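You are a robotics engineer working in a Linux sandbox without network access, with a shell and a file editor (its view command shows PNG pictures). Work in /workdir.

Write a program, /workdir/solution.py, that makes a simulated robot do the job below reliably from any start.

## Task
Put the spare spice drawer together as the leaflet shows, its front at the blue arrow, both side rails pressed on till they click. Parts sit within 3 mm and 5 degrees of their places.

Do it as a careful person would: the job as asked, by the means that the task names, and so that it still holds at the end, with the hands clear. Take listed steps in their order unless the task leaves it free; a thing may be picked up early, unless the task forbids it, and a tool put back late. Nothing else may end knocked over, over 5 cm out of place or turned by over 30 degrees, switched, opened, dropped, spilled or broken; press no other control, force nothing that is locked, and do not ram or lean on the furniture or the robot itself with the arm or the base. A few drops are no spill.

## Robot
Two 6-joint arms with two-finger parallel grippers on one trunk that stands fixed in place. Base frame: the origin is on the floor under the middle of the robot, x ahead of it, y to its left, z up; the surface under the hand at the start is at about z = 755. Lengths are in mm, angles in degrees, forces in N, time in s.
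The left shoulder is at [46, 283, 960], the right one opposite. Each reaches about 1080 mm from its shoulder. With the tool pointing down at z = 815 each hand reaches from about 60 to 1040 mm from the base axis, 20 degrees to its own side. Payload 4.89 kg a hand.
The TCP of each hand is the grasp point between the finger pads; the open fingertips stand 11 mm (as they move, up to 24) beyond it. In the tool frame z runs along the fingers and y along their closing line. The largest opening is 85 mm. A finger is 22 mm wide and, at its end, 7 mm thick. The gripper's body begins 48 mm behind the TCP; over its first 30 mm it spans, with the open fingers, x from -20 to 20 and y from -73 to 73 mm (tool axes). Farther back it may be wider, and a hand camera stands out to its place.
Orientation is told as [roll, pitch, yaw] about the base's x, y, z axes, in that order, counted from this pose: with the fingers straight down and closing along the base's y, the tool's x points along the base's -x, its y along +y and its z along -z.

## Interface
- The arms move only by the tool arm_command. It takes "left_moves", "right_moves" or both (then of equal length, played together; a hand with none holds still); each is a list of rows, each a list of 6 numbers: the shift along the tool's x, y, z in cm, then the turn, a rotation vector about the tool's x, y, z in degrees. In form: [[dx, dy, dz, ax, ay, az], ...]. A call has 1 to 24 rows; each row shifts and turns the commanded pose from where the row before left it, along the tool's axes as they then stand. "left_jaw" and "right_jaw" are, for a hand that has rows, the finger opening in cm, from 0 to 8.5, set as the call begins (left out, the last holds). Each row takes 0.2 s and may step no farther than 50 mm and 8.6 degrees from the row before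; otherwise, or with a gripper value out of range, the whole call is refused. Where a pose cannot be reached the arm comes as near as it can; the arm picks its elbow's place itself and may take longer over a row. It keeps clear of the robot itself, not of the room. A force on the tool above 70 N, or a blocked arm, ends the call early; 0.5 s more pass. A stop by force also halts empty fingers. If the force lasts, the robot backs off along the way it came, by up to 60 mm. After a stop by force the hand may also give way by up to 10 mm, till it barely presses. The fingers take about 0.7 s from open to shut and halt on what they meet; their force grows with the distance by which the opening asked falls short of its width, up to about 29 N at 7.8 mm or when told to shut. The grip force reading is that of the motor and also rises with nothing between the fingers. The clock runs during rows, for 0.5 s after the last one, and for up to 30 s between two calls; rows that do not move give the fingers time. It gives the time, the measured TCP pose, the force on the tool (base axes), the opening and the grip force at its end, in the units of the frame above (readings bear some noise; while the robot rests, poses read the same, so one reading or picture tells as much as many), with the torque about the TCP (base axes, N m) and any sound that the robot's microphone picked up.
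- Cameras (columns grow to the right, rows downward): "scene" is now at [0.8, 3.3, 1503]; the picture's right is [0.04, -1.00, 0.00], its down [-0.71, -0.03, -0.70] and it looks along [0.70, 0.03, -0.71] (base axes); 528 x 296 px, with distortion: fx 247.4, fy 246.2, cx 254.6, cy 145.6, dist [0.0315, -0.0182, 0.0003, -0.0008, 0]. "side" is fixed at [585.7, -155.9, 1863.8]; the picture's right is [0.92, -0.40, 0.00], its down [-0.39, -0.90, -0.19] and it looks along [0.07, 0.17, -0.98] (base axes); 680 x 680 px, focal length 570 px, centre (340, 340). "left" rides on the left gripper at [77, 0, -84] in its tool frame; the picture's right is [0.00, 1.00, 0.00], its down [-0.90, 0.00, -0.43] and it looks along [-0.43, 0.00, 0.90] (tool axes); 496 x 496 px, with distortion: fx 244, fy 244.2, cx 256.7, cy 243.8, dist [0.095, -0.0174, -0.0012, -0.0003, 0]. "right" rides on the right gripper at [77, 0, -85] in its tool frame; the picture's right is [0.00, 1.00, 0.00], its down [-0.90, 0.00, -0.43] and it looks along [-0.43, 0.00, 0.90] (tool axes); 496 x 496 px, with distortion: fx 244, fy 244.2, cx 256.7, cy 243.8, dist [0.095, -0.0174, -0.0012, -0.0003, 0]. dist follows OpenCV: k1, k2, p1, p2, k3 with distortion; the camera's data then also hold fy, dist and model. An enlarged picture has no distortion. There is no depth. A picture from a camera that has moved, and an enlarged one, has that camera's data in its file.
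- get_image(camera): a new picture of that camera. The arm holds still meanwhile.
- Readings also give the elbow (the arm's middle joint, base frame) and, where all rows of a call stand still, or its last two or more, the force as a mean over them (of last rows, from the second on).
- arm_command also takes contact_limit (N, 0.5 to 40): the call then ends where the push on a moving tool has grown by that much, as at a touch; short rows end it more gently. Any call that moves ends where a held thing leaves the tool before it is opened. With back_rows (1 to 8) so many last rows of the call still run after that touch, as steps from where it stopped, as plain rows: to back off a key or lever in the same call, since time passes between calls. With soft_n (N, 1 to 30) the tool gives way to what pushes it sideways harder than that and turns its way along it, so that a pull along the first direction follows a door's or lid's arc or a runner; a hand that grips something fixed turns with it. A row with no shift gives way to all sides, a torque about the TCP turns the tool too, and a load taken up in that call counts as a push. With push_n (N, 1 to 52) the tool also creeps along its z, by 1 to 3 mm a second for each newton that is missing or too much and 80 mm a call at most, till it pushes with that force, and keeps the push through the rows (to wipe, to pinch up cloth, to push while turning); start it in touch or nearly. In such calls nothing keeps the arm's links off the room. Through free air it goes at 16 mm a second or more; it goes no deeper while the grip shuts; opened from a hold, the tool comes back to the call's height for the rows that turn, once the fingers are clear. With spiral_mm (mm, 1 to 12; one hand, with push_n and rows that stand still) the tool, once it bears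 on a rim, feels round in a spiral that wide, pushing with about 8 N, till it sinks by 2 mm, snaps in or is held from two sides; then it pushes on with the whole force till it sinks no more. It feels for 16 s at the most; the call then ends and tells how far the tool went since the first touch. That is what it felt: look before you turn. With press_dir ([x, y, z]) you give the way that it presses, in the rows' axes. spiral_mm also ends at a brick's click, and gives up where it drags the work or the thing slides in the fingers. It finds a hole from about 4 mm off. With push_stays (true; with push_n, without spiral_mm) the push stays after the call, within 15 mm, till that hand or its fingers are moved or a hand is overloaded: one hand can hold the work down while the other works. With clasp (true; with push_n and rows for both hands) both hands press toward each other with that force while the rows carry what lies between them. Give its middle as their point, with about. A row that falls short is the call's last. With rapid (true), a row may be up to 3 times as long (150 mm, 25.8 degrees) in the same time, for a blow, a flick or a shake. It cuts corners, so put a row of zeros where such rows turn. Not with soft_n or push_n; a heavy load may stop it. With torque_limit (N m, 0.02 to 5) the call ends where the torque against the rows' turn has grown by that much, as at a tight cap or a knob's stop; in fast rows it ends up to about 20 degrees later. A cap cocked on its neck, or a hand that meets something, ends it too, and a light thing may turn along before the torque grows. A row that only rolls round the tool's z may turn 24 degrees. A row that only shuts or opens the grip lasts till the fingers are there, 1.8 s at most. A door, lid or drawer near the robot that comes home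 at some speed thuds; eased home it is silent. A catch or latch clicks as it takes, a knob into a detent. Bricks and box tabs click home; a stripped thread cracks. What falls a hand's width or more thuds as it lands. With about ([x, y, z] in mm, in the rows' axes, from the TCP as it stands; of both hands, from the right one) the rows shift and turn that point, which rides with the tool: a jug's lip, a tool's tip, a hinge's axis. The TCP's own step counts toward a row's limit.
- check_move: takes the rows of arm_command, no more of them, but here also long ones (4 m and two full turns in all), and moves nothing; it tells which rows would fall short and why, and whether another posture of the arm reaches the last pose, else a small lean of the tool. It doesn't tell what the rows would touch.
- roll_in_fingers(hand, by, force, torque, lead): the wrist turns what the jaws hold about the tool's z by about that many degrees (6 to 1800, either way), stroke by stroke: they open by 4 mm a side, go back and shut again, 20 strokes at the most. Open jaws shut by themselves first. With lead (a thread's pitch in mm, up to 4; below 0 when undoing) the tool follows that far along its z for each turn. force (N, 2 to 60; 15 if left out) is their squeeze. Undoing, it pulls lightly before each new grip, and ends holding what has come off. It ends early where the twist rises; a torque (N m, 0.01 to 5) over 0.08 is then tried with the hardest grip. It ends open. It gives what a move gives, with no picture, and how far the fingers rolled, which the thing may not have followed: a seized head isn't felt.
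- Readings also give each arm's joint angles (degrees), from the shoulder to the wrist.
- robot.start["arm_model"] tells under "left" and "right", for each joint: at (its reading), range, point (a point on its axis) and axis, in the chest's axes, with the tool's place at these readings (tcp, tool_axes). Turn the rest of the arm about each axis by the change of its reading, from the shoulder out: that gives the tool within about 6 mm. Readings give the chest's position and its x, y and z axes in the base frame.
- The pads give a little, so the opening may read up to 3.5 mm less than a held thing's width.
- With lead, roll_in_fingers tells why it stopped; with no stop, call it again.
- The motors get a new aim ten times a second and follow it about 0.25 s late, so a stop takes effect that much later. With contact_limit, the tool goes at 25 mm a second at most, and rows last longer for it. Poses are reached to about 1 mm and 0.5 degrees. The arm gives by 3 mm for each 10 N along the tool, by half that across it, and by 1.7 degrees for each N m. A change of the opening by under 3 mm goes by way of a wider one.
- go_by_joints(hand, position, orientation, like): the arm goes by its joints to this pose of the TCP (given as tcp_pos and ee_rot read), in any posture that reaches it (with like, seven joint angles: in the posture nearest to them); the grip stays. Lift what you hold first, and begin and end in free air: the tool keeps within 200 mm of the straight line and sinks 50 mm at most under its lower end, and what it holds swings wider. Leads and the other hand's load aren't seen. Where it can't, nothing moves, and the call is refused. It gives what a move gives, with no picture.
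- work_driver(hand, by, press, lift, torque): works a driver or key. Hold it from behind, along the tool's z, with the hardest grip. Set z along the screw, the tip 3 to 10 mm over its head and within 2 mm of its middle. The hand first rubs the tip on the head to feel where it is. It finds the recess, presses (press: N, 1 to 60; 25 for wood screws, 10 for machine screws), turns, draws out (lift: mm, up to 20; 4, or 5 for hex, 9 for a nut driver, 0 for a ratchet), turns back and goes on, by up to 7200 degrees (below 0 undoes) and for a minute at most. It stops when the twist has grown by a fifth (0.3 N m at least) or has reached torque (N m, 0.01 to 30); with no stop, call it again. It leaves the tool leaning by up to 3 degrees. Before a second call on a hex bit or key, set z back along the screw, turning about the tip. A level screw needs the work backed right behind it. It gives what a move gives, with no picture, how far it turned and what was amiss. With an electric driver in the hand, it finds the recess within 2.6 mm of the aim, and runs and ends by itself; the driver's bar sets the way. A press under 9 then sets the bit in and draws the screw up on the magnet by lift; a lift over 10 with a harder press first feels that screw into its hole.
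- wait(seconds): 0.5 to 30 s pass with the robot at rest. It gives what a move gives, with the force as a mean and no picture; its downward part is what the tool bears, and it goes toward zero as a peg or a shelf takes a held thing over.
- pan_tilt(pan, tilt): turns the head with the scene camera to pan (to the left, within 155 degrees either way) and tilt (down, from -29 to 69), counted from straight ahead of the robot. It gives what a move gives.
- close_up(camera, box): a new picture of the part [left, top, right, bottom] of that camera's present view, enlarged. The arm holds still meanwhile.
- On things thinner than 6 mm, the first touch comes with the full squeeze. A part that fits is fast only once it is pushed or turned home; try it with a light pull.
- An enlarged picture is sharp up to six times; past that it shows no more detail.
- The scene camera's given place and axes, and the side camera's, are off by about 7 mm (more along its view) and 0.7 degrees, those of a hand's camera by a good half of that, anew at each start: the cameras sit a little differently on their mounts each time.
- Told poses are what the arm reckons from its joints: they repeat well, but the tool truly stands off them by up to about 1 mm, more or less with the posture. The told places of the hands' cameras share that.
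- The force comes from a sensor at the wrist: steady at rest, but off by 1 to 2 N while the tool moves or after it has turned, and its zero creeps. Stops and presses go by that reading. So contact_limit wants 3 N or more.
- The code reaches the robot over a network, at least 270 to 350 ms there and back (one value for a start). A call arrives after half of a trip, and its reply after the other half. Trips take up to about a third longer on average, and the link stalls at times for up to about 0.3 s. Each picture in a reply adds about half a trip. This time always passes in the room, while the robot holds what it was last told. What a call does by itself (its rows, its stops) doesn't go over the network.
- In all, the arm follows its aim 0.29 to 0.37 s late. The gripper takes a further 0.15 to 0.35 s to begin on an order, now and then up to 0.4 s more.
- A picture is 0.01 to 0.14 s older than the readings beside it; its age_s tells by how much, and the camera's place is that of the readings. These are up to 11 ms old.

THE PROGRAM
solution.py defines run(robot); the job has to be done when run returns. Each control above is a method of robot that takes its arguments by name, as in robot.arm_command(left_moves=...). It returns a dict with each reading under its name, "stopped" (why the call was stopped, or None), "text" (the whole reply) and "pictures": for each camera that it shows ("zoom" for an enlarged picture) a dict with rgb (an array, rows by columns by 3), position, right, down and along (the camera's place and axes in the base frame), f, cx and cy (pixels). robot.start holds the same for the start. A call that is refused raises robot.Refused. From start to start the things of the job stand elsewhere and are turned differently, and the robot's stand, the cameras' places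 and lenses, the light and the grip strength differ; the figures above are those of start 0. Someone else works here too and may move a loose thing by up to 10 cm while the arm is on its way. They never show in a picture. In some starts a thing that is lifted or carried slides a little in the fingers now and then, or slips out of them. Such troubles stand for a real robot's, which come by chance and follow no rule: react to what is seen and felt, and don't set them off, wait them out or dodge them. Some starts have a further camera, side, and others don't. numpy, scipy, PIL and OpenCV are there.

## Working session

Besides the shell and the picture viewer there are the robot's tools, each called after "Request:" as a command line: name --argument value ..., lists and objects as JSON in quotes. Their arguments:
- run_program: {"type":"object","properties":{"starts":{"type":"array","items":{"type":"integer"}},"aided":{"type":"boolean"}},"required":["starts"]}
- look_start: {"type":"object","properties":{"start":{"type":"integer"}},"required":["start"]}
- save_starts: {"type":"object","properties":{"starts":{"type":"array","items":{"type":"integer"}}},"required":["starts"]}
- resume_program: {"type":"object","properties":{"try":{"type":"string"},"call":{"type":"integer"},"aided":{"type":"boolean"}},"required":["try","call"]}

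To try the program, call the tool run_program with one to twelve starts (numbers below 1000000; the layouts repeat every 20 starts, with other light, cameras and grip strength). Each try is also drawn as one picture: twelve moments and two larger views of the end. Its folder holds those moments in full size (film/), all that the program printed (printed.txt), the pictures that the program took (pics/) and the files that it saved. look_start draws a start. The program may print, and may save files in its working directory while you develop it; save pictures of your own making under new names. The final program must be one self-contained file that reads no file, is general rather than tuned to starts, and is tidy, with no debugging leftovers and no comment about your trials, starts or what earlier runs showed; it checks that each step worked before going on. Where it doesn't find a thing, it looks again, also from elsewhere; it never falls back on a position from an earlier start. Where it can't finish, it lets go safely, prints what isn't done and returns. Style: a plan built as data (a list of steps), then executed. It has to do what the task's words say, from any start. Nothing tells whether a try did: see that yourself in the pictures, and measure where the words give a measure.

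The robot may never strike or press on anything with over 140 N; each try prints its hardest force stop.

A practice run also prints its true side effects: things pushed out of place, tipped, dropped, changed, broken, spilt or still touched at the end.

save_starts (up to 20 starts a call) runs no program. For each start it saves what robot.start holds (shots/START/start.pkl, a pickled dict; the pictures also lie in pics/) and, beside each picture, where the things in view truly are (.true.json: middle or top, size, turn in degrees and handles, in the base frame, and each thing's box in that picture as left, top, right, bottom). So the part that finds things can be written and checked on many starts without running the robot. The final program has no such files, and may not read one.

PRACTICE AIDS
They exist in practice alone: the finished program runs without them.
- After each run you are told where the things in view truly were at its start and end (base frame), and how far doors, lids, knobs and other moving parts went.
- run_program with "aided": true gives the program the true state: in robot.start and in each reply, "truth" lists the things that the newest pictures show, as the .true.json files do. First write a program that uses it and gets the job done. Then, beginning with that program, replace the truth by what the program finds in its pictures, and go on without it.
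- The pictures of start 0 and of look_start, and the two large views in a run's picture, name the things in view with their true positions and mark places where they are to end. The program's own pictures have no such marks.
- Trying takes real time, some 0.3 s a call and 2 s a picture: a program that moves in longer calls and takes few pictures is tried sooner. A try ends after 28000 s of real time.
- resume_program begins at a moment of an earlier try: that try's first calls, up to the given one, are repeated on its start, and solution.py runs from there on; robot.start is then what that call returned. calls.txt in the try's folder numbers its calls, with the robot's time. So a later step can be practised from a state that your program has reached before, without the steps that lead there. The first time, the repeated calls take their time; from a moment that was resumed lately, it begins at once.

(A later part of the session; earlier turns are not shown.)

```bash
cd /workdir; cat src/d_robot.py src/g_see.py
```

```text
# ---------------------------------------------------------------------------------- the robot

TOOL_DOWN = np.diag([-1.0, 1.0, -1.0, 1.0])
STAND_SPREAD = (0.6, 0.6, 0.6, 0.05, 0.05, 0.05)    # how far a told pose may be off
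PLAY = np.array([0.7, 0.7, 0.7, 0.3, 0.3, 0.3])     # how far a told pose may lie from the commanded one


class Trouble(Exception):
    """A step did not go as planned."""


class Blocked(Trouble):
    """There is no way to a place, or no view of it."""


def straight(start, end, step=25.0):
    """Poses on the straight way from start to end."""
    twist = to_twist(inv(start) @ end)
    count = int(max(1, np.ceil(norm(twist[:3]) / step), np.ceil(norm(twist[3:]) / 7)))
    return list(start @ from_twist(np.outer(np.arange(1, count + 1) / count, twist)))


class Camera:
    def __init__(self, robot, name, stand, spread):
        self.robot, self.name, self.stand, self.spread = robot, name, stand, spread
        self.lens = robot.start["pictures"][name]
        self.offset = inv(stand.anchor) @ told_pose(self.lens)
        self.mount = Frame(np.eye(4), anchor=np.eye(4))
        self.white = np.zeros(3)

    def shoot(self, points, blinds, margin=15):
        """An enlarged picture of the points and their surroundings; None if they are out of view."""
        lens, size = self.lens, np.array(self.lens["rgb"].shape[1::-1])
        local = apply(inv(self.stand.world @ self.offset @ self.mount.local), points)
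        depth = local[:, 2:].clip(min=20)
        flat = (local[:, :2] / depth).clip(-1.3, 1.3)
        square = (flat ** 2).sum(1, keepdims=True)
        k1, k2 = lens.get("dist", (0, 0))[:2]
        pixels = [lens["cx"], lens["cy"]] + lens["f"] * flat * (1 + k1 * square + k2 * square ** 2)
        pad = margin * lens["f"] / depth
        low, high = (pixels - pad).min(0).clip(0, size), (pixels + pad).max(0).clip(0, size)
        if (high - low).min() < 4:
            return None
        half = size * max(((high - low) / size).max(), 1 / 6) / 2
        middle = ((low + high) / 2).clip(half, size - half)
        box = [int(round(v)) for v in (*(middle - half), *(middle + half))]
        return View(self.robot.close_up(camera=self.name, box=box)["pictures"]["zoom"], self, blinds)


Posture = namedtuple("Posture", "links roll spare")


def hand_bodies(tool, opening):
    return [Body("gripper", gripper_shape(int(round(opening))), np.eye(4), tool),
            Body("housing", CAMERA_HOUSING, np.eye(4), tool)]


class Arm:
    """One arm: its kinematics, its bodies and its moves."""

    def __init__(self, robot, name, sounds):
        self.robot, self.name, self.sounds, self.side = robot, name, sounds, 1 if name == "left" else -1
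        model = robot.start["arm_model"][name]
        points = np.array(model["point"] + [model["tcp"]], float)
        across = np.array(model["axis"][1], float)
        flat = points - np.outer(points @ across, across)
        self.shoulder = points[0] + robot.start["chest position"]
        self.upper, self.fore = norm(flat[3] - flat[1]), norm(flat[4] - flat[3])
        self.inset = (points[5] - points[0]) @ across
        self.wrist, self.hand = abs(np.array(model["axis"][5:]) @ (points[7] - points[5]))
        self.held = self.camera = None
        self._read(robot.start)
        self.aim = self.told
        self.camera = Camera(robot, name, self.tool, (3, 3, 4, 0.4, 0.4, 0.4))
        self.rest = pose(450, 520 * self.side, 1060) @ TOOL_DOWN

    def _read(self, reply):
        self.sounds += re.findall("[a-z]+", str(reply.get("heard", "")))
        self.told = pose(*reply[self.name + "_tcp_pos"], *reply[self.name + "_ee_rot"]) @ TOOL_DOWN
        self.width = float(reply[self.name + "_width"])
        self.tool = Frame(self.told, anchor=self.told)
        if self.camera:
            self.camera.stand = self.tool
        if self.held:
            self.held.parent = self.tool

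    def _wrist_axes(self, position, z):
        """The wrist's centre, the normal of the arm's plane and the axis of the middle wrist joint."""
        centre = position - self.hand * z
        x, y, _ = centre - self.shoulder
        heading = np.arctan2(y, x) - np.arcsin(np.clip(self.inset / np.hypot(x, y), -1, 1))
        across = np.array([-np.sin(heading), np.cos(heading), 0])
        return centre, across, np.cross(z, across)

    def posture(self, T):
        """The links, the last joint's angle and the reach to spare (below 0: not reached) at T."""
        z = T[:3, 2]
        centre, across, middle = self._wrist_axes(T[:3, 3], z)
        bend, middle = np.degrees(np.arcsin(min(norm(middle), 1))), unit(middle)
        roll = np.degrees(np.arctan2(np.cross(middle, -T[:3, 0]) @ z, -T[:3, 0] @ middle))
        inner = centre - self.wrist * middle
        outer = inner - self.inset * across
        span, way = norm(outer - self.shoulder), unit(outer - self.shoulder)
        along = min((span ** 2 + self.upper ** 2 - self.fore ** 2) / (2 * span), self.upper)
        elbow = self.shoulder + along * way + np.sqrt(self.upper ** 2 - along ** 2) * np.cross(way, across)
        inward = np.sign(self.inset) * across
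        links = [(self.shoulder + 138 * inward, elbow + 138 * inward, 58), (elbow + 205 * inward, elbow - 50 * inward, 60),
                 (elbow, outer, 46), (outer - 58 * inward, inner, 42), (inner - 58 * middle, centre, 42),
                 (centre - 58 * z, centre + 70 * z, 42)]
        spare = min(self.upper + self.fore - 12 - span, span - 250, 4 * (bend - 20), 4 * (170 - abs(roll)))
        return Posture([Rod(*link, "metal") for link in links], roll, spare)

    def bodies(self, T=None, opening=None):
        """The links, the gripper and the camera's housing, as they are or would be."""
        tool = self.tool if T is None else Frame(T)
        links = Body("links", Shape(rods=self.posture(tool.world).links), np.eye(4))
        return [links] + hand_bodies(tool, self.width if opening is None else opening)

    def swing(self, start, end, step):
        """Poses on the straight way from start to end along which the last joint turns evenly."""
        rolls = self.posture(start).roll, self.posture(end).roll
        angle = angle_between(start[:3, 2], end[:3, 2])
        tip = unit(np.cross(start[:3, 2], end[:3, 2])) * angle
        count = int(max(1, np.ceil(gap(start, end)[0] / step), np.ceil((angle + abs(rolls[1] - rolls[0])) / 7)))
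        poses = [start]
        for t in np.arange(1, count + 1) / count:
            position = start[:3, 3] + t * (end[:3, 3] - start[:3, 3])
            z = Rotation.from_rotvec(t * tip, degrees=True).apply(start[:3, 2])
            level = axes_pose(position, z, -self._wrist_axes(position, z)[2])
            poses += straight(poses[-1], level @ pose(yaw=rolls[0] + t * (rolls[1] - rolls[0])), step + 1)
        return poses[1:]

    def follow(self, poses, jaw=None, pause=2, **options):
        """Moves through the poses and pauses for so many rows; tells why it stopped early, if it did."""
        settles, poses = len(poses) and pause > 1, list(poses) + [poses[-1] if len(poses) else self.aim] * pause
        if jaw is not None:
            options[self.name + "_jaw"] = float(np.clip(jaw, 0, 85)) / 10
        for first in range(0, len(poses), 24):
            chunk, start = poses[first:first + 24], self.aim
            rows = [(to_twist(inv(a) @ b) * [0.1, 0.1, 0.1, 1, 1, 1]).tolist() for a, b in zip([start] + chunk, chunk)]
            reply = self.robot.arm_command(**{self.name + "_moves": rows}, **options)
            self._read(reply)
            distance, angle = gap(chunk[-1], self.told)
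            stopped = reply["stopped"] or ("the %s arm fell short" % self.name if distance > 12 or angle > 5 else None)
            self.aim = self.told if stopped else chunk[-1]
            if self.held and self.width < 1:
                back = (start - self.told)[:3, 3]
                self.held.lose(self.held.middle + unit(back) * min(norm(back), 60))
                self.held = None
                raise Trouble("the part has left the %s hand" % self.name)
            if stopped:
                return stopped
        if settles:
            error = to_twist(inv(self.aim) @ self.told)
            self.aim = self.aim @ from_twist(error - 0.7 * error.clip(-PLAY, PLAY))
        return None

    def move(self, poses, **options):
        """Moves through free air; any early stop is trouble."""
        stopped = self.follow(poses, **options)
        if stopped:
            raise Trouble(stopped)

    def go(self, goal, step=15.0, **options):
        self.move(straight(self.aim, goal, step), **options)

    def feel(self, goal, force):
        """Moves slowly toward goal till it touches with that force; tells how far short it ended."""
        start = self.aim
        if self.follow(straight(start, goal, 4), pause=1, contact_limit=force):
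            self.aim = min(straight(start, goal, 0.2), key=lambda T: norm((T - self.told)[:3, 3]))
        return gap(self.told, goal)[0]

    def aim_for(self, T):
        """What to command so that the tool truly comes to T, by the latest pictures."""
        return self.told @ inv(self.tool.world) @ T

    def set_jaw(self, opening):
        self.follow([], jaw=opening, pause=4)


# ---------------------------------------------------------------------------------- finding things

ON_TABLE = np.array([1, 1, 0, 0, 0, 1.0])
ANY_WAY = np.ones(6)
SEARCH_RADIUS = 130
TABLE_AREA = np.array(list(itertools.product((400, 1050), (-560, 620), (755, 875))))
TABLE_TILES = np.array(list(itertools.product((570, 830), (-390, -130, 130, 390), [775])))


def good(found):
    return found.share > 0.45 and found.weakest > 0.2


def sure(found):
    return found.share > 0.65 and found.weakest > 0.5


class Lookout(Workplace):
    """Finds the things and keeps track of them."""

    def __init__(self, robot):
        super().__init__(robot)
        head = told_pose(robot.start["pictures"]["scene"])
        self.head = Camera(robot, "scene", Frame(head, anchor=head), (6, 6, 10, 0.7, 0.7, 0.7))
        self.cameras = [arm.camera for arm in self.arms] + [self.head]
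        self.calibrated, self.doubts = False, {}
        self.angles = itertools.cycle([(35, 65), (70, 50), (0, 85), (10, 45)])

    def shoot(self, points, margin, cameras=None):
        views = []
        for camera in cameras or self.cameras:
            blinds = [b for arm in self.arms for b in arm.bodies()[:2 if camera is arm.camera else 3]]
            views.append(camera.shoot(points, blinds, margin))
        if not any(views):
            raise Blocked("no camera has the place in view")
        return [view for view in views if view]

    def look_at(self, spot, radius):
        """Pictures of a spot from the head and the free hands, from other angles each time."""
        heading, dip = next(self.angles)
        views = self.shoot(spot[None], radius, [self.head])
        avoid = self.holder.bodies() if self.holder else ()
        for arm in sorted(self.arms, key=lambda arm: -arm.side * spot[1]):
            if not arm.held:
                with suppress(Blocked):
                    self.travel(arm, self.viewpoint(arm, spot, -heading * arm.side, dip, 330, avoid), 85)
                    views += self.shoot(spot[None], radius, [arm.camera])
                avoid = arm.bodies()
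        return views

    def balance(self, view):
        """Takes the camera's white from the table."""
        points = grid_poses(np.arange(550, 900, 12), np.arange(-450, 500, 12), [0], self.table.local)[:, :3, 3]
        tones = view.tones_at(points[view.sees(points, self.scene)])
        if len(tones) > 20:
            view.camera.white = np.median(tones[tones[:, 2] >= np.percentile(tones[:, 2], 30)], 0)

    # ---- matching

    def freedom(self, body):
        return ANY_WAY if body.name in ITEMS else ON_TABLE

    def try_pose(self, body, views, T):
        """Fits the body to the views from the pose T; tells how well it matches."""
        body.put(T, body.parent)
        group = with_riders(body, self.scene)
        fit(views, group, self.scene, {body: 3 * self.freedom(body) + 0.002}, (1.2, 0.6))
        centres, radii = spheres_of([body])
        inside = np.min([t.gaps(centres, 0 * radii) for t in self.scene + [self.table] if t not in group], 0) < -1
        return match(views, body, self.scene) if inside.mean() < 0.4 else Match()

    def settle(self, body, views, guesses, slack, breadth=24):
        """Puts the body at the best pose that the guesses lead to, if that matches well; tells if it does."""
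        before = body.world
        results = [(self.try_pose(body, views, guesses[0]), body.world, 0.04)]
        if not sure(results[0][0]):
            poses = search(body, views, self.scene, guesses, slack, self.freedom(body), breadth)
            results += [(self.try_pose(body, views, T), body.world, 0) for T in poses[:breadth // 8]]
        found, T, _ = max(results, key=lambda result: result[0].share + result[0].weakest / 3 + result[2])
        body.put(T, body.parent)
        note("settle", body, views, self.scene, good(found), *[r[0] for r in results])
        if not good(found):
            body.put(before, body.parent)
        elif body in self.doubts:
            self.weigh_twin(body, views, found)
        return good(found)

    def weigh_twin(self, part, views, found):
        """Turns the part's pose over if the pictures since it was lost speak more for that way up."""
        before = part.local
        part.local = before @ ITEMS[part.name].kind.twin
        doubt = self.doubts[part] + match(views, part, self.scene).evidence - found.evidence
        note("doubt", None, [], [], doubt)
        self.doubts[part] = -abs(doubt)
        if doubt <= 0:
            part.local = before

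    def confirm(self, body, views, spread=3):
        """Tells whether the body is about where it is thought to be, and corrects its pose."""
        guesses = poses_around(body.world, spread * self.freedom(body) * [1, 1, 0.6, 0.4, 0.7, 0.4], 250 * spread)
        return self.settle(body, views, guesses, max(2, spread / 2))

    def see_in_hand(self, arm, views):
        """Tells whether the held part is seen in the fingers, and corrects its pose there."""
        part, pads = arm.held, arm.tool.world @ pose(z=12)
        guesses = poses_around(pads, (9, 1, 12, 1.5, 10, 1.5), 5000) @ inv(pads) @ part.world
        return self.settle(part, views, guesses, 4, 60)

    def refine(self, views, spreads):
        """Fits bodies together with the poses of the cameras that see them."""
        stands = {view.stand: STAND_SPREAD for view in views}
        fit(views, list(spreads), self.scene, {**spreads, **stands}, (0.8, 0.35))

    # ---- searching

    def resting_poses(self, part, spot):
        """Poses in which the part could lie about the spot, on the table or on other things."""
        cell, half = 4, SEARCH_RADIUS + 140
        steps = np.arange(-half, half + 1, cell)
        ground = grid_poses(spot[0] + steps, spot[1] + steps, [0], self.table.local)[:, :3, 3]
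        eye = spot + 1e5 * Z
        drop = np.min([thing.cast(eye, ground - eye, -1) for thing in self.scene if thing is not part], 0).clip(max=1)
        relief = (eye[2] + drop * (self.level - eye[2])).reshape(len(steps), -1)
        places = np.array(list(itertools.product(np.linspace(-SEARCH_RADIUS, SEARCH_RADIUS, 19), repeat=2)))
        centres, radii = (field[spread_over(len(field), 80)] for field in part.shape.spheres)
        stances = [pose(pitch=pitch) for pitch in range(0, 360, 45)]
        if np.ptp(part.shape.bounds[:, 1]) < 60:
            stances.append(pose(roll=90))
        poses = []
        for stance, yaw in itertools.product(stances, range(0, 360, 10)):
            tipped = np.array([pose(roll=tip, yaw=yaw) for tip in (0, -7, 7, -15, 15, -24, 24, -36, 36)])
            tipped = tipped @ stance @ pose(*-part.shape.bounds.mean(0))
            points = np.array([apply(T, centres) for T in tipped])[:, None]
            cells = np.rint((points[..., :2] + places[:, None] + half) / cell).astype(int)
            heights = (relief[cells[..., 1], cells[..., 0]] + radii - points[..., 2]).max(2)
            lowest = tipped[heights.argmin(0)]
            lowest[:, :3, 3] += np.c_[places + spot[:2], heights.min(0)]
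            poses.append(lowest[heights.min(0) < self.level + 120])
        return np.concatenate(poses)

    def discover(self, body, views, spot):
        """Searches the views for a thing that has moved, about the spot; tells whether it is there."""
        if self.freedom(body) is ON_TABLE:
            steps = np.linspace(-SEARCH_RADIUS, SEARCH_RADIUS, 19)
            rest = shifted(body.world, body.world[:3, 3] * [-1, -1, 0])
            return self.settle(body, views, grid_poses(spot[0] + steps, spot[1] + steps, range(-63, 64, 7), rest), 9, 40)
        return self.try_place(body, views, self.resting_poses(body, spot), 8, 300)

    def try_place(self, part, views, guesses, slack, breadth=24):
        """Tells whether the guesses lead to the part, and moves it there if a closer look bears that out."""
        before = part.local, part.parent
        part.put(guesses[0])
        if ITEMS[part.name].kind.twin is not None:
            self.doubts[part] = 0
        if self.settle(part, views, guesses, slack, breadth):
            views = views + self.shoot(part.corners, 25)
            if self.confirm(part, views) and match(views, part, self.scene).firmness > 0.4:
                self.refine(views, {part: 2 * ANY_WAY})
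                return True
        part.local, part.parent = before
        return False

    def find(self, body, likely=()):
        """Looks for a thing at its last pose and the likely ones, around there, and then all over the table."""
        near = np.r_[(body.middle if body in self.scene else body.last_seen)[:2], self.level + 25]
        for spot in [near, near] + sorted(TABLE_TILES, key=lambda tile: norm(tile - near)):
            views = self.look_at(spot, SEARCH_RADIUS + 70)
            places = [poses_around(T, 2 * ANY_WAY, 500) for T in likely if norm(T[:3, 3] - spot) < SEARCH_RADIUS + 70]
            if (body in self.scene and self.confirm(body, views)
                    or any(self.try_place(body, views, guesses, 2) for guesses in places)
                    or self.discover(body, views, spot)):
                return
        raise Trouble("the %s is nowhere to be seen" % body.name)

    # ---- the first look

    def survey(self):
        """Finds the base, the racks and the leaflet roughly, with the head's camera."""
        for arm in self.arms:
            high = shifted(arm.aim, Z * max(0, arm.rest[2, 3] - arm.aim[2, 3]))
            arm.move(straight(arm.aim, high, 45) + arm.swing(high, arm.rest, 45), jaw=85)
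        for thing in self.things.values():
            thing.lose(TABLE_AREA.mean(0))
        for item in ITEMS.values():
            if item.rack:
                self.things[item.name].local, self.things[item.name].parent = item.slot, self.things[item.rack]
        views = self.shoot(TABLE_AREA, 15, [self.head])
        self.balance(views[0])
        flat, leaning, xs = self.table.local, self.table.local @ LEAFLET_STANCE, np.arange(460, 930, 20)
        for body, guesses in ((self.racks[0], grid_poses(xs, range(60, 560, 20), range(-50, 51, 10), flat)),
                              (self.racks[1], grid_poses(xs, range(-540, -60, 20), range(-50, 51, 10), flat)),
                              (self.base, grid_poses(xs, range(-200, 260, 20), range(-90, 90, 10), flat)),
                              (self.leaflet, grid_poses(xs + 180, range(-100, 460, 20), range(-18, 19, 6), leaning))):
            body.put(guesses[0])
            body.put(search(body, views, self.scene, guesses, 12, ON_TABLE, 40)[0])
            note("table", body, views, self.scene)

    def calibration_view(self, camera):
        """A picture of the base, with the camera's pose shifted so that the base's rough pose fits it."""
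        base, rough = self.base, self.base.local
        view = self.shoot(base.corners, 35, [camera])[0]
        self.balance(view)
        guesses = poses_around(rough, (12, 12, 3, 0, 0, 2), 1500)
        base.local = search(base, [view], self.scene, guesses, 5, np.array([1, 1, 1, 0.1, 0.1, 1]))[0]
        fit([view], [base], self.scene, {base: (20, 20, 20, 1, 1, 3)}, (2, 1.5, 1, 0.5))
        note("calib", base, [view], self.scene, match([view], base, self.scene))
        seen = good(match([view], base, self.scene))
        view.stand = Frame(rough @ inv(base.local) @ view.stand.local, anchor=view.stand.anchor)
        base.local = rough
        return [view] if seen else []

    def find_base(self, name):
        """Finds the base and its front, and from several looks at it how the cameras truly sit."""
        self.survey()
        leaflet_views = self.shoot(self.leaflet.corners, 40, [self.head])
        base, views = self.things[name], self.calibration_view(self.head)
        for arm, (heading, dip) in itertools.product(self.arms, ((15, 50), (-20, 88), (-75, 48))):
            self.travel(arm, self.viewpoint(arm, base.middle, heading * arm.side, dip, 330))
            views += self.calibration_view(arm.camera)
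        if len(views) < 6 or views[0].camera is not self.head:
            raise Trouble("the base is not seen clearly")
        spreads = {base: (30, 30, 2, 0.003, 0.003, 5)}
        spreads.update({view.stand: STAND_SPREAD for view in views})
        spreads.update({view.camera.mount: view.camera.spread for view in views})
        fit(views, [base], self.scene, spreads)
        ends = [base.local, base.local @ pose(yaw=180)]
        blue = [sum(view.is_colour("blue", view.tones_at(apply(T, [BLUE_ARROW]))).sum() for view in views) for T in ends]
        base.local = ends[np.argmax(blue)]
        note("calibrated", base, views, self.scene, blue, match(views, base, self.scene),
             max(gap(view.stand.anchor, view.stand.local)[0] for view in views), *[to_twist(c.mount.local) for c in self.cameras])
        if not good(match(views, base, self.scene)) or max(gap(v.stand.anchor, v.stand.local)[0] for v in views) > 3.5:
            raise Trouble("the looks at the base do not agree")
        if np.ptp(blue) < 2:
            raise Trouble("the blue arrow is not seen")
        self.calibrated, self.table.local = True, pose(z=base.local[2, 3])
        for rack in self.racks:
            rack.local[2, 3] = self.level
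        xs, ys = self.leaflet.local[:2, 3:] + np.arange(-48, 49, 6)
        guesses = grid_poses(xs, ys, range(-18, 19, 2), self.table.local @ LEAFLET_STANCE)
        self.leaflet.put(search(self.leaflet, leaflet_views, self.scene, guesses, 4, ON_TABLE, 40)[0])
        note("leaflet", self.leaflet, leaflet_views, self.scene, match(leaflet_views, self.leaflet, self.scene))

    def inspect_rack(self, name):
        """Finds a rack and the parts on it exactly."""
        rack = self.things[name]
        arm = self.arms[self.racks.index(rack)]
        self.travel(arm, self.viewpoint(arm, rack.middle, 0, 72, 380))
        views = self.shoot(rack.corners, 70, [arm.camera])
        self.travel(arm, arm.rest)
        views += self.shoot(rack.corners, 70, [arm.camera, self.head])
        if not self.confirm(rack, views, 10):
            self.find(rack)
            raise Trouble("the %s was not at its place" % name)
        parts = [self.things[item.name] for item in ITEMS.values() if item.rack == name]
        for part in [part for part in parts if part not in self.scene or not self.confirm(part, views)]:
            if not self.discover(part, views, rack.middle):
                self.find(part)

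    def find_clip(self, name):
        """Finds the clip among the red spots in the head's picture, or else by looking around."""
        clip = self.things[name]
        view = self.shoot(TABLE_AREA, 15, [self.head])[0]
        _, _, stats, middles = cv2.connectedComponentsWithStats(view.is_colour("red", view.tones).astype(np.uint8))
        rays = view.rays(middles)
        depths = (self.level + 15 - view.eye[2]) / rays[:, 2]
        spots, areas = view.eye + rays * depths[:, None], stats[:, cv2.CC_STAT_AREA] * (depths / view.f) ** 2
        likely = (((spots > TABLE_AREA.min(0)) & (spots < TABLE_AREA.max(0))).all(1)
                  & (areas > 100) & (areas < 2500) & view.sees(spots, [self.leaflet]))
        if likely.any():
            spot, steps = spots[np.argmax(areas * likely)], np.arange(-12, 13, 4)
            guesses = grid_poses(spot[0] + steps, spot[1] + steps, range(0, 180, 12), self.table.local)
            clip.put(guesses[0])
            if self.settle(clip, self.shoot(spot[None], 60), guesses, 4, 40):
                return
            clip.lose(spot)
        self.find(clip)
```

```bash
cd /workdir; cat src/c_vision.py src/f_place.py
```

```text
# ---------------------------------------------------------------------------------- pictures

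# Ranges of log(R/G), log(G/B) and log(G), all counted from the colour of the table.
COLOURS = {
    "yellow": ((0.08, 0.62), (0.6, 9), (-9, 9)),
    "blue": ((-9, -0.13), (-9, -0.04), (-2.6, 9)),
    "red": ((0.42, 9), (-0.25, 0.25), (-9, 9)),
    "wood": ((0.1, 0.42), (0.19, 0.58), (-9, 9)),
    "dark": (even(0.13), even(0.15), (-9, -0.6)),
    "black": (even(0.15), even(0.17), (-9, -0.6)),
    "white": (even(0.13), even(0.17), (-0.75, 9)),
    "label": (even(0.25), even(0.3), (-9, 9)),
    "metal": (even(0.13), even(0.19), (-9, 9)),
}
EDGE_FLOOR = 3.0    # an edge counts from so many times the picture's grain
DIRECTIONS = 8      # bins for the direction of edges


def told_pose(picture):
    """The camera's pose as the robot reckons it."""
    T = np.eye(4)
    axes = np.array([picture["right"], picture["down"], picture["along"]], float).T
    T[:3, :3] = Rotation.from_matrix(axes).as_matrix()
    T[:3, 3] = picture["position"]
    return T


class View:
    """An enlarged picture, with the camera's pose and the robot's bodies (blinds) at that time."""

    def __init__(self, picture, camera, blinds):
        self.camera, self.blinds, self.stand = camera, blinds, camera.stand
        self.offset = inv(self.stand.anchor) @ told_pose(picture)
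        self.f = float(picture["f"])
        self.centre = np.array([picture["cx"], picture["cy"]], float) - 0.5
        self.rgb = np.asarray(picture["rgb"], np.float32)
        self.size = np.array(self.rgb.shape[1::-1])
        tone = cv2.GaussianBlur(np.sqrt(self.rgb + 10), (0, 0), 0.6)
        self.slopes = [cv2.Scharr(tone, cv2.CV_32F, *d) / 32 for d in ((1, 0), (0, 1))]
        self.grain = max(float(np.median(norm(self.slopes[0], axis=2))), 0.02)

    @property
    def world(self):
        return self.stand.world @ self.offset @ self.camera.mount.local

    @property
    def eye(self):
        return self.world[:3, 3]

    def project(self, points):
        """Pixels and depths of points."""
        local = apply(inv(self.world), points)
        depth = local[..., 2].clip(min=1e-3)
        return self.centre + self.f * local[..., :2] / depth[..., None], depth

    def rays(self, pixels):
        """Rays of unit depth through pixels."""
        flat = (np.atleast_2d(pixels) - self.centre) / self.f
        return np.c_[flat, np.ones(len(flat))] @ self.world[:3, :3].T

    def frames(self, pixels):
        return ((pixels > 3) & (pixels < self.size - 4)).all(-1)

    def sees(self, points, scene, own=None):
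        """Which of the points are in the picture and not hidden."""
        seen = self.frames(self.project(points)[0])
        eye = self.eye
        for body in list(scene) + self.blinds:
            grow = -0.1 if body is own else 1.5 if body in self.blinds else 0.2
            seen[seen] = body.cast(eye, points[seen] - eye, grow) > 1
        return seen

    def tones_at(self, points):
        column, row = np.rint(self.project(points)[0]).astype(int).clip(0, self.size - 1).T
        return self.tones[row, column]

    @cached_property
    def tones(self):
        red, green, blue = np.moveaxis(np.log(cv2.GaussianBlur(self.rgb, (0, 0), 0.7) + 4), 2, 0)
        return np.dstack([red - green, green - blue, green])

    def is_colour(self, colour, tones):
        low, high = np.array(COLOURS[colour]).T + self.camera.white
        return ((tones > low) & (tones < high)).all(-1)

    @cached_property
    def edge_maps(self):
        """For each direction, where the picture has an edge."""
        strongest = (self.slopes[0] ** 2 + self.slopes[1] ** 2).argmax(2)[..., None]
        dx, dy = (np.take_along_axis(s, strongest, 2)[..., 0] * (20 / self.grain) for s in self.slopes)
        edges = cv2.Canny(dx.astype(np.int16), dy.astype(np.int16), 45, 90, L2gradient=True) > 0
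        direction = np.arctan2(dy, dx) / np.pi * DIRECTIONS
        return [edges & (abs((direction - k + DIRECTIONS / 2) % DIRECTIONS - DIRECTIONS / 2) < 0.9)
                for k in range(DIRECTIONS)]

    def edges_near(self, pixels, normals, reach):
        """Offsets along the normals, and strengths, of the clearest edges within reach."""
        steps = np.arange(-reach - 1, reach + 2)
        tangents = normals[:, ::-1] * [1, -1]
        slope = 0
        for aside in (-1.5, 0, 1.5):
            at = ((pixels + aside * tangents)[:, None] + steps[:, None] * normals[:, None]).astype(np.float32)
            for axis in (0, 1):
                slope = slope + cv2.remap(self.slopes[axis], at, None, cv2.INTER_CUBIC) * normals[:, axis, None, None]
        strength = norm(slope, axis=2) / 3
        before, peak, after = strength[:, :-2], strength[:, 1:-1], strength[:, 2:]
        offsets = steps[1:-1] + 0.5 * (after - before) / (2 * peak - before - after).clip(min=1e-6)
        peak = np.where((peak > before) & (peak >= after), peak, 0) / self.grain
        best = np.argsort(-peak, axis=1)[:, :4]
        return np.take_along_axis(offsets, best, 1), np.take_along_axis(peak, best, 1)


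# ---------------------------------------------------------------------------------- fine matching


class Trace:
    """The visible outline of one body in one view, with the picture's edges next to it."""

    def __init__(self, view, body, scene, reach):
        self.view, self.body = view, body
        T = body.world
        local, tangents, numbers = body.shape.outline(apply(inv(T), view.eye))
        pixels, depth = view.project(apply(T, local))
        heading = view.project(apply(T, local + tangents))[0] - pixels
        keep = view.sees(apply(T, local), scene, body) & (norm(heading, axis=1) * depth / view.f > 0.2)
        self.count = int(keep.sum())
        self.local, self.pixels, numbers = local[keep], pixels[keep], numbers[keep]
        self.normals = unit(heading[keep])[:, ::-1] * [1, -1]
        self.scale = depth[keep] / view.f
        if self.count and reach:
            span = int(np.clip(reach / np.median(self.scale), 3, 60))
            self.offsets, strength = view.edges_near(self.pixels, self.normals, span)
            self.clear = (strength / EDGE_FLOOR - 1).clip(min=0)
            self.weight = (np.bincount(numbers)[numbers] ** -0.5 * np.where(self._crowded(numbers), 0.1, 1)
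                           / (0.3 ** 2 + (0.5 * self.scale) ** 2))

    def _crowded(self, numbers):
        """Samples whose edge blurs into a neighbouring one."""
        radius = max(3.0, 0.7 * SAMPLE_STEP / np.median(self.scale))
        i, j = cKDTree(self.pixels).query_pairs(radius, output_type="ndarray").T
        apart = abs(((self.pixels[i] - self.pixels[j]) * self.normals[i]).sum(1))
        parallel = abs((self.normals[i] * self.normals[j]).sum(1)) > 0.95
        close = (numbers[i] != numbers[j]) & parallel & (apart > 0.4) & (apart < 2.8)
        crowded = np.zeros(self.count, bool)
        crowded[i[close]] = crowded[j[close]] = True
        return crowded

    def misfit(self, slack):
        """Per sample: the way to its likeliest edge in mm, and the trust in that edge."""
        moved = self.view.project(apply(self.body.world, self.local))[0] - self.pixels
        way = (self.offsets - (moved * self.normals).sum(1)[:, None]) * self.scale[:, None]
        near = np.exp(-0.5 * (way / np.hypot(slack, 0.5 * self.scale)[:, None]) ** 2)
        best = (near * np.sqrt(self.clear)).argmax(1)
        rows = np.arange(self.count)
        trust = near[rows, best] * self.clear[rows, best].clip(max=1)
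        return np.where(trust > 0, way[rows, best], 0), trust

    def leverage(self, free):
        """How the samples move across their edges (mm) with the twists of the free frames."""
        camera = self.view.world
        points = apply(self.body.world, self.local)
        flat = (self.pixels - self.view.centre) / self.view.f
        across = np.c_[self.normals, -(self.normals * flat).sum(1)] @ camera[:3, :3].T
        movers = [(frame, frame.world, 1) for frame in self.body.chain()]
        movers += [(self.view.stand, self.view.stand.world, -1), (self.view.camera.mount, camera, -1)]
        J = np.zeros((self.count, len(free), 6))
        for frame, T, sign in movers:
            if frame in free:
                turning = np.radians(np.cross(points - T[:3, 3], across))
                J[:, free.index(frame)] += sign * np.c_[across @ T[:3, :3], turning @ T[:3, :3]]
        return J.reshape(self.count, -1)


def traces_of(views, bodies, scene, reach):
    traces = [Trace(view, body, scene, reach) for view in views for body in bodies]
    return [trace for trace in traces if trace.count]


def fit(views, bodies, scene, spreads, slacks=(1.5, 0.7, 0.35)):
    """Adjusts the frames in spreads {frame: six spreads} till the bodies' edges match the views."""
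    free = list(spreads)
    anchors = [f.local if f.anchor is None else f.anchor for f in free]
    stiffness = 1 / np.concatenate([np.asarray(spreads[f], float) for f in free]) ** 2
    for slack in slacks:
        traces = traces_of(views, bodies, scene, 3 * slack)
        for _ in range(5):
            H = np.diag(stiffness)
            g = -stiffness * np.concatenate([to_twist(inv(a) @ f.local) for a, f in zip(anchors, free)])
            for trace in traces:
                way, trust = trace.misfit(slack)
                J = trace.leverage(free)
                weighted = J.T * (trust * trace.weight)
                H += weighted @ J
                g += weighted @ way
            for frame, twist in zip(free, np.linalg.solve(H, g).reshape(-1, 6)):
                frame.local = frame.local @ from_twist(twist)


# How well pictures bear out a pose: the share of the expected edges that is found, that share in the
# weakest direction, how firmly the found edges fix the pose, and the sum of what speaks for it.
Match = namedtuple("Match", "share weakest firmness evidence", defaults=(0, 0, 0, 0))
SHORT_EDGE = np.diag([10.0, 10, 10, 1, 1, 1])    # as much as one short edge tells of a pose


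def with_riders(body, scene):
    return [body] + [other for other in scene if body in other.chain()[1:]]


def match(views, body, scene):
    found, expected = np.zeros((2, 6, 6))
    matched = total = 0.0
    for trace in traces_of(views, with_riders(body, scene), scene, 1.5):
        trust = trace.misfit(0.5)[1]
        J = trace.leverage([body])
        found += J.T * (trust * trace.weight) @ J
        expected += J.T * trace.weight @ J
        matched, total = matched + trust @ trace.weight, total + trace.weight.sum()
    return Match(matched / (total + SHORT_EDGE[0, 0]), eigvalsh(found + 0.4 * SHORT_EDGE, expected + SHORT_EDGE)[0],
                 eigvalsh(found, SHORT_EDGE)[0], matched - 0.4 * total)


# ---------------------------------------------------------------------------------- searching


class Probes:
    """A few edge and surface samples of a body and of what rides on it, in the body's frame."""

    def __init__(self, root, group, most):
        pieces = [Body(body.name, body.shape, inv(root.world) @ body.world) for body in group]
        edges, skins = [], []
        for piece in pieces:
            edge, T, R = piece.shape.edges[0], piece.local, piece.local[:3, :3]
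            points, normals, colours = piece.shape.skin
            edges.append((apply(T, edge.points), edge.tangents @ R.T, edge.normals @ R.T, edge.radii))
            skins.append((apply(T, points), normals @ R.T, colours))
        self.edge = Edge(*(f[spread_over(len(f), most)] for f in map(np.concatenate, zip(*edges))))
        self.points, self.normals, self.colours = (f[spread_over(len(f), most // 2)]
                                                   for f in map(np.concatenate, zip(*skins)))
        self.middle = self.edge.points.mean(0)
        self.sights = unit(np.array([p for p in itertools.product(range(-2, 3), repeat=3) if 2 in np.abs(p)]))
        points = np.r_[self.edge.points, self.points]
        on_rod = ~np.r_[self.edge.normals[:, 0], self.normals].any(1)
        self.open = np.array([on_rod | (np.min([p.cast(eye, points - eye, -0.5) for p in pieces], 0) > 1)
                              for eye in self.middle + 500 * self.sights])

    def open_to(self, eyes):
        """For each eye, the edge and the surface samples that the body itself doesn't hide."""
        return np.split(self.open[((eyes - self.middle) @ self.sights.T).argmax(1)], [len(self.edge.points)], 1)


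class Clues:
    """What one view says about where a body is; what the other things in it account for says nothing."""

    def __init__(self, view, probes, others, near):
        self.view, self.probes = view, probes
        self.scale = norm(near - view.eye) / view.f
        columns, rows = np.meshgrid(*(np.arange(0, n + 4, 4) for n in view.size))
        rays = view.rays(np.c_[columns.ravel(), rows.ravel()])
        depths = [body.cast(view.eye, rays, 0).reshape(rows.shape) for body in others + view.blinds]
        nearest = np.min(depths, 0).clip(max=1e4)
        self.depth = cv2.dilate(nearest, np.ones((2, 2)), anchor=(0, 0))
        known_edges = np.zeros(view.size[::-1], np.uint8)
        for trace in traces_of([view], others, others, 0):
            half = trace.normals[:, ::-1] * [1, -1] * SAMPLE_STEP / 2 / trace.scale[:, None]
            strokes = np.rint(np.stack([trace.pixels - half, trace.pixels + half], 1)).astype(np.int32)
            cv2.polylines(known_edges, strokes, False, 1, 2)
        self.to_edge = [cv2.distanceTransform(known_edges | ~edges, cv2.DIST_L2, 3) for edges in view.edge_maps]
        masks = {name: view.is_colour(name, view.tones) for name in COLOURS}
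        known_colour, cells = masks["metal"], tuple((np.indices(view.size[::-1]) + 2) // 4)
        for body, depth in zip(others, depths):
            own_colour = np.any([masks[name] for name in body.shape.colours], 0)
            known_colour = np.where((depth == nearest)[cells], own_colour, known_colour)
        names, self.colour_index = np.unique(probes.colours, return_inverse=True)
        self.colour_maps = np.float32([masks[name] * (1 - 0.5 * known_colour) - 0.5 for name in names])
        self.slack = self.edge_maps = None

    def loosen(self, slack):
        """Lets an edge count up to about so far from where it is expected; in clutter it counts less."""
        blur = max(1.0, slack / self.scale)
        near = [np.exp(-0.5 * (d / blur) ** 2) for d in self.to_edge]
        self.edge_maps = np.array([n - 0.6 * cv2.blur(n, (2 * int(4 * blur) + 1,) * 2) - 0.25 for n in near])
        self.slack = slack

    def _gather(self, maps, layers, points, weights):
        pixels = self.view.centre + self.view.f * points[..., :2] / points[..., 2:].clip(min=1)
        column, row = np.moveaxis((pixels + 0.5).astype(np.int32).clip(0, self.view.size - 1), 2, 0)
        seen = self.view.frames(pixels) & (points[..., 2] < self.depth[row // 4, column // 4] + 1 + self.slack / 4)
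        return (maps[layers, row, column] * seen * weights).mean(1)

    def rate(self, poses):
        """How much the picture speaks for the body's edges and colours at these poses."""
        probes, edge = self.probes, self.probes.edge
        T = inv(self.view.world) @ poses
        turn, shift = T[:, :3, :3].transpose(0, 2, 1), T[:, None, :3, 3]
        eye = -(shift @ T[:, :3, :3])[:, 0]

        def facing(points, normals):
            return (eye @ normals.T - (points * normals).sum(1)) / norm(eye, axis=1)[:, None]

        points = edge.points @ turn + shift
        across = np.cross(points, edge.tangents @ turn) / points[..., 2:]
        direction = np.rint(np.arctan2(across[..., 1], across[..., 0]) / np.pi * DIRECTIONS).astype(int) % DIRECTIONS
        a, b = (facing(edge.points, edge.normals[:, side]) for side in (0, 1))
        lengths = norm(across, axis=2) * np.where(a * b <= 0, 1, (2 * np.minimum(a, b) - 0.3).clip(0, 1))
        areas = np.where(probes.normals.any(1), facing(probes.points, probes.normals).clip(min=0), 0.25)
        open_edges, open_skin = probes.open_to(eye)
        colours = self._gather(self.colour_maps, self.colour_index, probes.points @ turn + shift, areas * open_skin)
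        edges = self._gather(self.edge_maps, direction, points + unit(across) * edge.radii[:, None], lengths * open_edges)
        return edges + colours * min(1.2, 0.2 + self.slack / 8)


def best_apart(poses, scores, points, apart, most):
    """Indices of the best poses that put the points at least so far from each other's."""
    order = np.argsort(-scores)[:40 * most]
    places = (points @ poses[order, :3, :3].transpose(0, 2, 1) + poses[order, None, :3, 3]).reshape(len(order), -1)
    chosen, left = [], np.arange(len(order))
    while len(left) and len(chosen) < most:
        chosen.append(left[0])
        left = left[norm(places[left] - places[left[0]], axis=1) > apart * np.sqrt(len(points))]
    return order[chosen]


def search(body, views, scene, guesses, slack, freedom, breadth=12):
    """Improves the best guessed poses, coarse to fine, by random steps; gives the best few."""
    rng = np.random.default_rng(0)
    group = with_riders(body, scene)
    probes = Probes(body, group, 150 if len(group) == 1 else 300)
    clues = [Clues(v, probes, [b for b in scene if b not in group], guesses[:, :3, 3].mean(0)) for v in views]
    points = probes.edge.points
    middle = pose(*probes.middle)
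    if not freedom[3]:
        middle[:3, :3] = guesses[0, :3, :3].T
    extent = (points @ middle[:3, :3]).var(0)
    arms = np.sqrt(extent.sum() - extent)
    strides = np.outer(np.r_[0, np.linspace(0.2, 1, 24)], np.r_[1, 1, 1, np.degrees(1 / arms.clip(min=20))] * freedom)

    def rate(poses):
        return np.concatenate([np.mean([c.rate(batch) for c in clues], 0)
                               for batch in np.array_split(poses, len(poses) // 1000 + 1)])

    poses = guesses
    while True:
        for clue in clues:
            clue.loosen(slack)
        poses = poses[best_apart(poses, rate(poses), points[::15], 1.5 * slack, breadth)]
        if slack < 0.7:
            return poses
        for _ in range(3):
            steps = from_twist((rng.normal(size=(len(poses), *strides.shape)) * strides * slack).reshape(-1, 6))
            broods = np.repeat(poses @ middle, len(strides), 0) @ steps @ inv(middle)
            poses = broods[rate(broods).reshape(len(poses), -1).argmax(1) + len(strides) * np.arange(len(poses))]
        slack, breadth = slack * 0.55, max(12, breadth // 3)


def grid_poses(xs, ys, yaws, rest):
    """All poses at these places and turns, for a thing that rests on the table as in rest."""
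    x, y, yaw = (g.ravel() for g in np.meshgrid(xs, ys, yaws))
    return from_twist(np.c_[x, y, 0 * x, 0 * x, 0 * x, yaw]) @ rest


def poses_around(T, spread, count):
    """The pose T and random ones around it."""
    rng = np.random.default_rng(0)
    return T @ from_twist(rng.normal(size=(count, 6)) * spread * np.linspace(0, 1, count)[:, None] ** 0.3)


# ---------------------------------------------------------------------------------- moving about

CARRY_HEIGHT = 108      # parts are carried so far above the table, clear of the drawer's front


def spheres_of(bodies):
    return (np.vstack([apply(b.world, b.shape.spheres[0]) for b in bodies]),
            np.concatenate([b.shape.spheres[1] for b in bodies]))


def apart(movers, others):
    """The least gap between two sets of bodies."""
    centres, radii = spheres_of(movers)
    return min(body.gaps(centres, radii).min() for body in others)


class Workplace:
    """The robot, what it knows of the things on the table, and how it keeps clear of them."""

    def __init__(self, robot):
        self.robot, self.sounds = robot, []
        self.arms = [Arm(robot, name, self.sounds) for name in ("left", "right")]
        self.table = Body("table", Shape([Box((300, 1400), even(900), (-50, 0), "white")]), pose(z=755))
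        shapes = {"base": base_shape(), "panel rack": panel_rack_shape(),
                  "fittings rack": fittings_rack_shape(), "leaflet": leaflet_shape()}
        shapes.update({item.name: item.kind.shape for item in ITEMS.values()})
        self.things = {name: Body(name, shape) for name, shape in shapes.items()}
        self.base, self.leaflet = self.things["base"], self.things["leaflet"]
        self.racks = [self.things["panel rack"], self.things["fittings rack"]]

    @property
    def level(self):
        """The height of the table's top."""
        return self.table.local[2, 3]

    @property
    def scene(self):
        """The things whose poses are known."""
        return [thing for thing in self.things.values() if all(f.local is not None for f in thing.chain())]

    @property
    def holder(self):
        return next((arm for arm in self.arms if arm.held), None)

    def other(self, arm):
        return self.arms[arm is self.arms[0]]

    def clearance(self, movers, but=None):
        """The least gap between the movers and the table or the things on it."""
        return apart(movers, [thing for thing in self.scene if thing is not but] + [self.table])

    def loaded(self, arm, T, opening=None):
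        """The arm's bodies at T with the part that it holds."""
        load = [Body("load", arm.held.shape, T @ arm.held.local)] if arm.held else []
        return arm.bodies(T, opening) + load

    def carried(self, shape, T):
        """The pose T of a part, raised to the height at which it is carried."""
        return shifted(T, Z * max(0, self.level + CARRY_HEIGHT - apply(T, shape.corners)[:, 2].min()))

    def way(self, arm, goal, opening):
        """Poses from the arm's aim to goal that keep clear of everything, or None."""
        start, step, other = arm.aim, 30 if arm.held else 45, self.other(arm).bodies()

        def room(T):
            movers = self.loaded(arm, T, opening)
            return np.array([self.clearance(movers, arm.held), 0.6 * apart(movers, other)])

        def lifted(T, z):
            return shifted(T, Z * max(0, z - T[2, 3]))

        def passable(T):
            wanted = np.min([least + gap(end, T)[0] / 6 for end, least in ends], 0).clip(max=20)
            return arm.posture(T).spare > least_spare and (room(T) >= wanted).all()

        ends = [(T, room(T).clip(max=20) - 2) for T in (start, goal)]
        least_spare = min(0, arm.posture(start).spare) - 6
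        if ends[1][1].min() < -2:
            return None
        heights = max(start[2, 3], goal[2, 3]) + np.array([0, 25, 50, 80, 140])
        routes = [[goal]] + [[lifted(start, z), lifted(goal, z), goal] for z in heights]
        routes += [[lifted(start, z), arm.rest, lifted(goal, z), goal] for z in self.level + np.array([120, 250])]
        backs = [T @ pose(z=-80) for T in (start, goal)]
        routes += [[*backs, goal], [backs[0], arm.rest, backs[1], goal]]
        for route in routes:
            poses = [start]
            for T in route:
                if max(gap(poses[-1], T)) > 0.01:
                    poses += arm.swing(poses[-1], T, step)
            if all(passable(T) for a, b in zip(poses, poses[1:]) for T in straight(a, b, 16)):
                return poses[1:]
        return None

    def travel(self, arm, goal, jaw=None):
        """Takes the hand to goal through free air; the other arm makes way if need be."""
        other, opening = self.other(arm), arm.width if jaw is None else jaw
        if max(*gap(arm.aim, goal), abs(opening - arm.width)) < 3:
            return
        crowded = not other.held and apart(self.loaded(arm, goal, opening), other.bodies()) < 60
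        poses = None if crowded else self.way(arm, goal, opening)
        if poses is None and not other.held:
            other.move(self.way(other, other.rest, other.width) or [])
            poses = self.way(arm, goal, opening)
        if poses is None:
            raise Blocked("the %s arm finds no clear way" % arm.name)
        arm.move(poses, jaw=jaw)

    def viewpoint(self, arm, target, heading, dip, distance, avoid=()):
        """A clear pose from which the hand's camera looks at target, about as wished; else its rest."""
        obstacles = list(avoid) or self.other(arm).bodies(self.other(arm).rest)
        changes = sorted(itertools.product((0, -20, 20, -40, 40, -70, 70), (0, 15, -12, 30, -30), (0, 60, 130, 220)),
                         key=lambda c: abs(c[0]) + 1.5 * abs(c[1]) + c[2] / 3)
        for turn, steeper, farther in changes:
            sight = pose(pitch=dip + steeper, yaw=heading + turn)
            T = sight @ pose(pitch=-78) @ TOOL_DOWN
            T[:3, 3] = target - sight[:3, 0] * (distance + farther) - T[:3, :3] @ arm.camera.offset[:3, 3]
            if arm.posture(T).spare > 5:
                movers = arm.bodies(T, 85)
                if T[2, 3] > self.level + 150 and self.clearance(movers) > 30 and apart(movers, obstacles) > 65:
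                    return T
        return arm.rest

    def lift(self, arm):
        """Raises the held part straight up to the height at which it is carried."""
        arm.go(self.carried(arm.held.shape, arm.aim @ arm.held.local) @ inv(arm.held.local), 10)

    def back_off(self):
        """Draws both hands up out of the work."""
        for arm in sorted(self.arms, key=lambda arm: arm is self.holder):
            if arm.held:
                self.lift(arm)
            elif arm.aim[2, 3] < self.level + 140 or self.clearance(arm.bodies()) < 15:
                arm.follow(straight(arm.aim, arm.aim @ pose(z=-50), 15), pause=0)
                arm.follow(straight(arm.aim, shifted(arm.aim, Z * max(0, self.level + 160 - arm.aim[2, 3]))))

    def park(self):
        """Takes the empty hands to their rest."""
        self.back_off()
        for arm in self.arms:
            if not arm.held:
                self.travel(arm, arm.rest, 85)
```

```bash
cd /workdir; ls; cat lg.sh; cat fake.py; cat build.py; cat ed.py; ls runs 2>/dev/null | tail -15
```

```text
bench.py
build.py
cases.py
cb
cs
devlib.py
ed.py
explib.py
fake.py
fk.sh
lg.sh
m1.py
m2.py
m3.py
mont.py
nn.py
old
pics
replay.py
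rp
runs
shots
show_truth.py
solution.py
src
start0
t1.py
t2.py
t3.py
t4.py
t5.py
t6.py
v
#!/bin/bash
# lg.sh RUN START PATTERN BEFORE AFTER
grep -m${6:-1} -B${4:-10} -A${5:-3} -E "$3" runs/$(printf %03d $1)_start$2/log.txt | sed 's/; the commanded.*//; s/the force on the tool changed by as much as was asked/CONTACT/' | cut -c1-${W:-200}
"""Planner test with a kinematic stand-in: python3 fake.py START... [drop=NAME:pitch:yaw:dx:dy]"""
import os;os.environ['OPENBLAS_NUM_THREADS']='1'
import sys,glob,pickle,json,time,numpy as np
g={'__name__':'sol'}
for f in sorted(glob.glob('/workdir/src/*.py')):
    if 'z_dev' not in f: exec(compile(open(f).read(),f,'exec'),g)
globals().update({k:v for k,v in g.items() if not k.startswith('__')})
np.set_printoptions(precision=0,suppress=True,linewidth=200)
OUT=[]
def _note(tag,body,views,scene,*a):
    if tag=='hold':
        T=from_twist(a[3]);z=T[:3,2]
        OUT.append('%s:%s%s y%d l%d t%d'%(a[0][:2],a[1][0].upper(),'' if a[2]>8 else '!',apply(T,[0,0,15])[1],np.degrees(np.arcsin(z[1])),np.degrees(np.arctan2(z[0],-z[2]))))
    if tag=='relay': OUT.append('RELAY(%d)'%angle_between(from_twist(a[2])[:3,2],from_twist(a[3])[:3,2]))
g['note']=_note
g['print']=lambda *a:OUT.append('<<'+' '.join(map(str,a))[:110]+'>>')
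def truth(s):
    d={}
    for c in ('scene','side','left','right'):
        p=f'/workdir/shots/{s}/pics/000_{c}.true.json'
        if os.path.exists(p):
            for t in json.load(open(p))['things']:
                if not any(o['centre']==t['centre'] for o in d.setdefault(t['name'],[])): d[t['name']].append(t)
    return d
class Fake:
    class Refused(Exception): pass
    def __init__(s,start):
        s.start=pickle.load(open(f'/workdir/shots/{start}/start.pkl','rb'));s.r=dict(s.start);s.calls=0;s.rows=0
        s.T={h:pose(*s.r[h+'_tcp_pos'],*s.r[h+'_ee_rot'])@TOOL_DOWN for h in ('left','right')};s.meet=0
    def arm_command(s,**k):
        s.calls+=1
        for h in s.T:
            if h+'_moves' in k:
                assert 1<=len(k[h+'_moves'])<=24
                for r in k[h+'_moves']:
                    assert norm(r[:3])<=5 and norm(r[3:])<=8.6,r
                    s.T[h]=s.T[h]@from_twist(np.array(r)*[10,10,10,1,1,1]);s.rows+=1
                if h+'_jaw' in k: s.r[h+'_width']=k[h+'_jaw']*10 or s.meet
                s.r[h+'_tcp_pos']=s.T[h][:3,3].tolist();s.r[h+'_ee_rot']=Rotation.from_matrix((s.T[h]@TOOL_DOWN)[:3,:3]).as_euler('xyz',degrees=True)
        return {**s.r,'stopped':None}
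class Job(Assembly):
    def setup(s,n):
        d=truth(n);T=s.things;d.setdefault('panel rack',[{'centre':[765,410,762],'yaw':-114}])
        def put(b,t,dy):
            R=pose(yaw=t['yaw']+dy);b.put(shifted(R,t['centre']-apply(R,b.shape.bounds.mean(0))))
        put(s.base,d['drawer base'][0],90);put(s.racks[1],d['fittings rack'][0],90);put(s.racks[0],d['panel rack'][0],90);put(T['label clip'],d['label clip'][0],90)
        L=d['leaflet'][0] if 'leaflet' in d else {'centre':[s.base.middle[0]+245,s.base.middle[1]+180,888],'yaw':-90}
        R=pose(pitch=30,yaw=L['yaw']+90);s.leaflet.put(shifted(R,L['centre']-apply(R,[22,0,165])))
        K={2:(827,191),5:(940,326),12:(869,285),13:(882,221),14:(866,215),16:(852,179)}
        if n in K: s.leaflet.put(pose(*K[n],760,pitch=30))
        for i in ITEMS.values():
            if i.rack: T[i.name].local,T[i.name].parent=i.slot,T[i.rack]
        rails=[T['left side rail'],T['right side rail']]
        for t in d.get('side rail',[]):
            if min(norm(r.middle-t['centre']) for r in rails)>4:
                r=max(rails,key=lambda r:min(norm(r.middle-u['centre']) for u in d['side rail']));put(r,t,0);OUT.append('loose')
        s.calibrated=True
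        for a in s.arms: a.move(a.swing(a.aim,a.rest,45),jaw=85)
    def shoot(s,*a): return []
    def confirm(s,*a): return True
    see_in_hand=refine=settle=confirm
    def grip(s,hold,part):
        s.robot.meet=hold.width;super().grip(hold,part);s.robot.meet=0
    def push_down(s,item,*a):
        if item.clicks: s.sounds.append('snap')
        return super().push_down(item,*a)
    def viewpoint(s,arm,*a):
        T=super().viewpoint(arm,*a)
        if T is arm.rest: OUT.append('NOVIEW')
        return T
    def set_down(s,arm,*a):
        p=arm.held;super().set_down(arm,*a);OUT.append('DOWN%s'%p.middle)
if __name__=='__main__':
    for n in map(int,sys.argv[1:]):
        t=time.time();OUT.clear();j=Job(Fake(n));j.setup(n);g['ATTEMPTS']=1
        for st in PLAN[4:]:
            if not j.carry_out(st): break
        j.carry_out(Step('w',Assembly.withdraw,None))
        print(n,'%ds c%d r%d'%(time.time()-t,j.robot.calls,j.robot.rows),' | '.join(OUT).replace(' y0','').replace(' l0','').replace(' t0','').replace('<<The drawer is put together.>>',''),flush=True)
"""python3 build.py [final]: concatenates src/*.py; 'final' strips note(...) calls and the harness."""
import sys,glob,ast
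final='final' in sys.argv
s=''.join(open(f).read() for f in sorted(glob.glob('/workdir/src/*.py')) if not(final and 'z_dev' in f))
if final:
    lines=s.split('\n');drop=set()
    for n in ast.walk(ast.parse(s)):
        if isinstance(n,ast.Expr) and isinstance(n.value,ast.Call) and getattr(n.value.func,'id','')=='note': drop|=set(range(n.lineno-1,n.end_lineno))
    s='\n'.join(l for i,l in enumerate(lines) if i not in drop)
for a in sys.argv:
    if a.startswith('chaos'): s=s.replace('_CHAOS = 0','_CHAOS = '+a[5:])
    if a.endswith('.py') and a!='build.py': s+=open(a).read()
if any(a.endswith('.pkl') for a in sys.argv):
    import pickle,zlib,base64
    s=s.replace('_RESUME = None','_RESUME = %r'%base64.b64encode(zlib.compress(pickle.dumps([pickle.load(open(a,'rb')) for a in sys.argv if a.endswith('.pkl')]))))
ast.parse(s)
open('/workdir/solution.py','w').write(s);print(len(s.split('\n')),'lines')
def sub(f,a,b,n=1):
    p='/workdir/src/'+f; s=open(p).read()
    assert s.count(a)>=1,('missing',a[:60])
    assert n==0 or s.count(a)==n,('count',s.count(a),a[:60])
    open(p,'w').write(s.replace(a,b))
def between(f,a,b,new):
    p='/workdir/src/'+f; s=open(p).read()
    assert s.count(a)==1,('count',s.count(a),a)
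    i=s.index(a); j=s.index(b,i+1) if b else len(s)
    open(p,'w').write(s[:i]+new+s[j:])
012_start6
012_start8
012_start9
013_start20
013_start21
013_start22
013_start23
013_start24
013_start25
013_start26
013_start27
013_start28
013_start29
013_start30
013_start39
```

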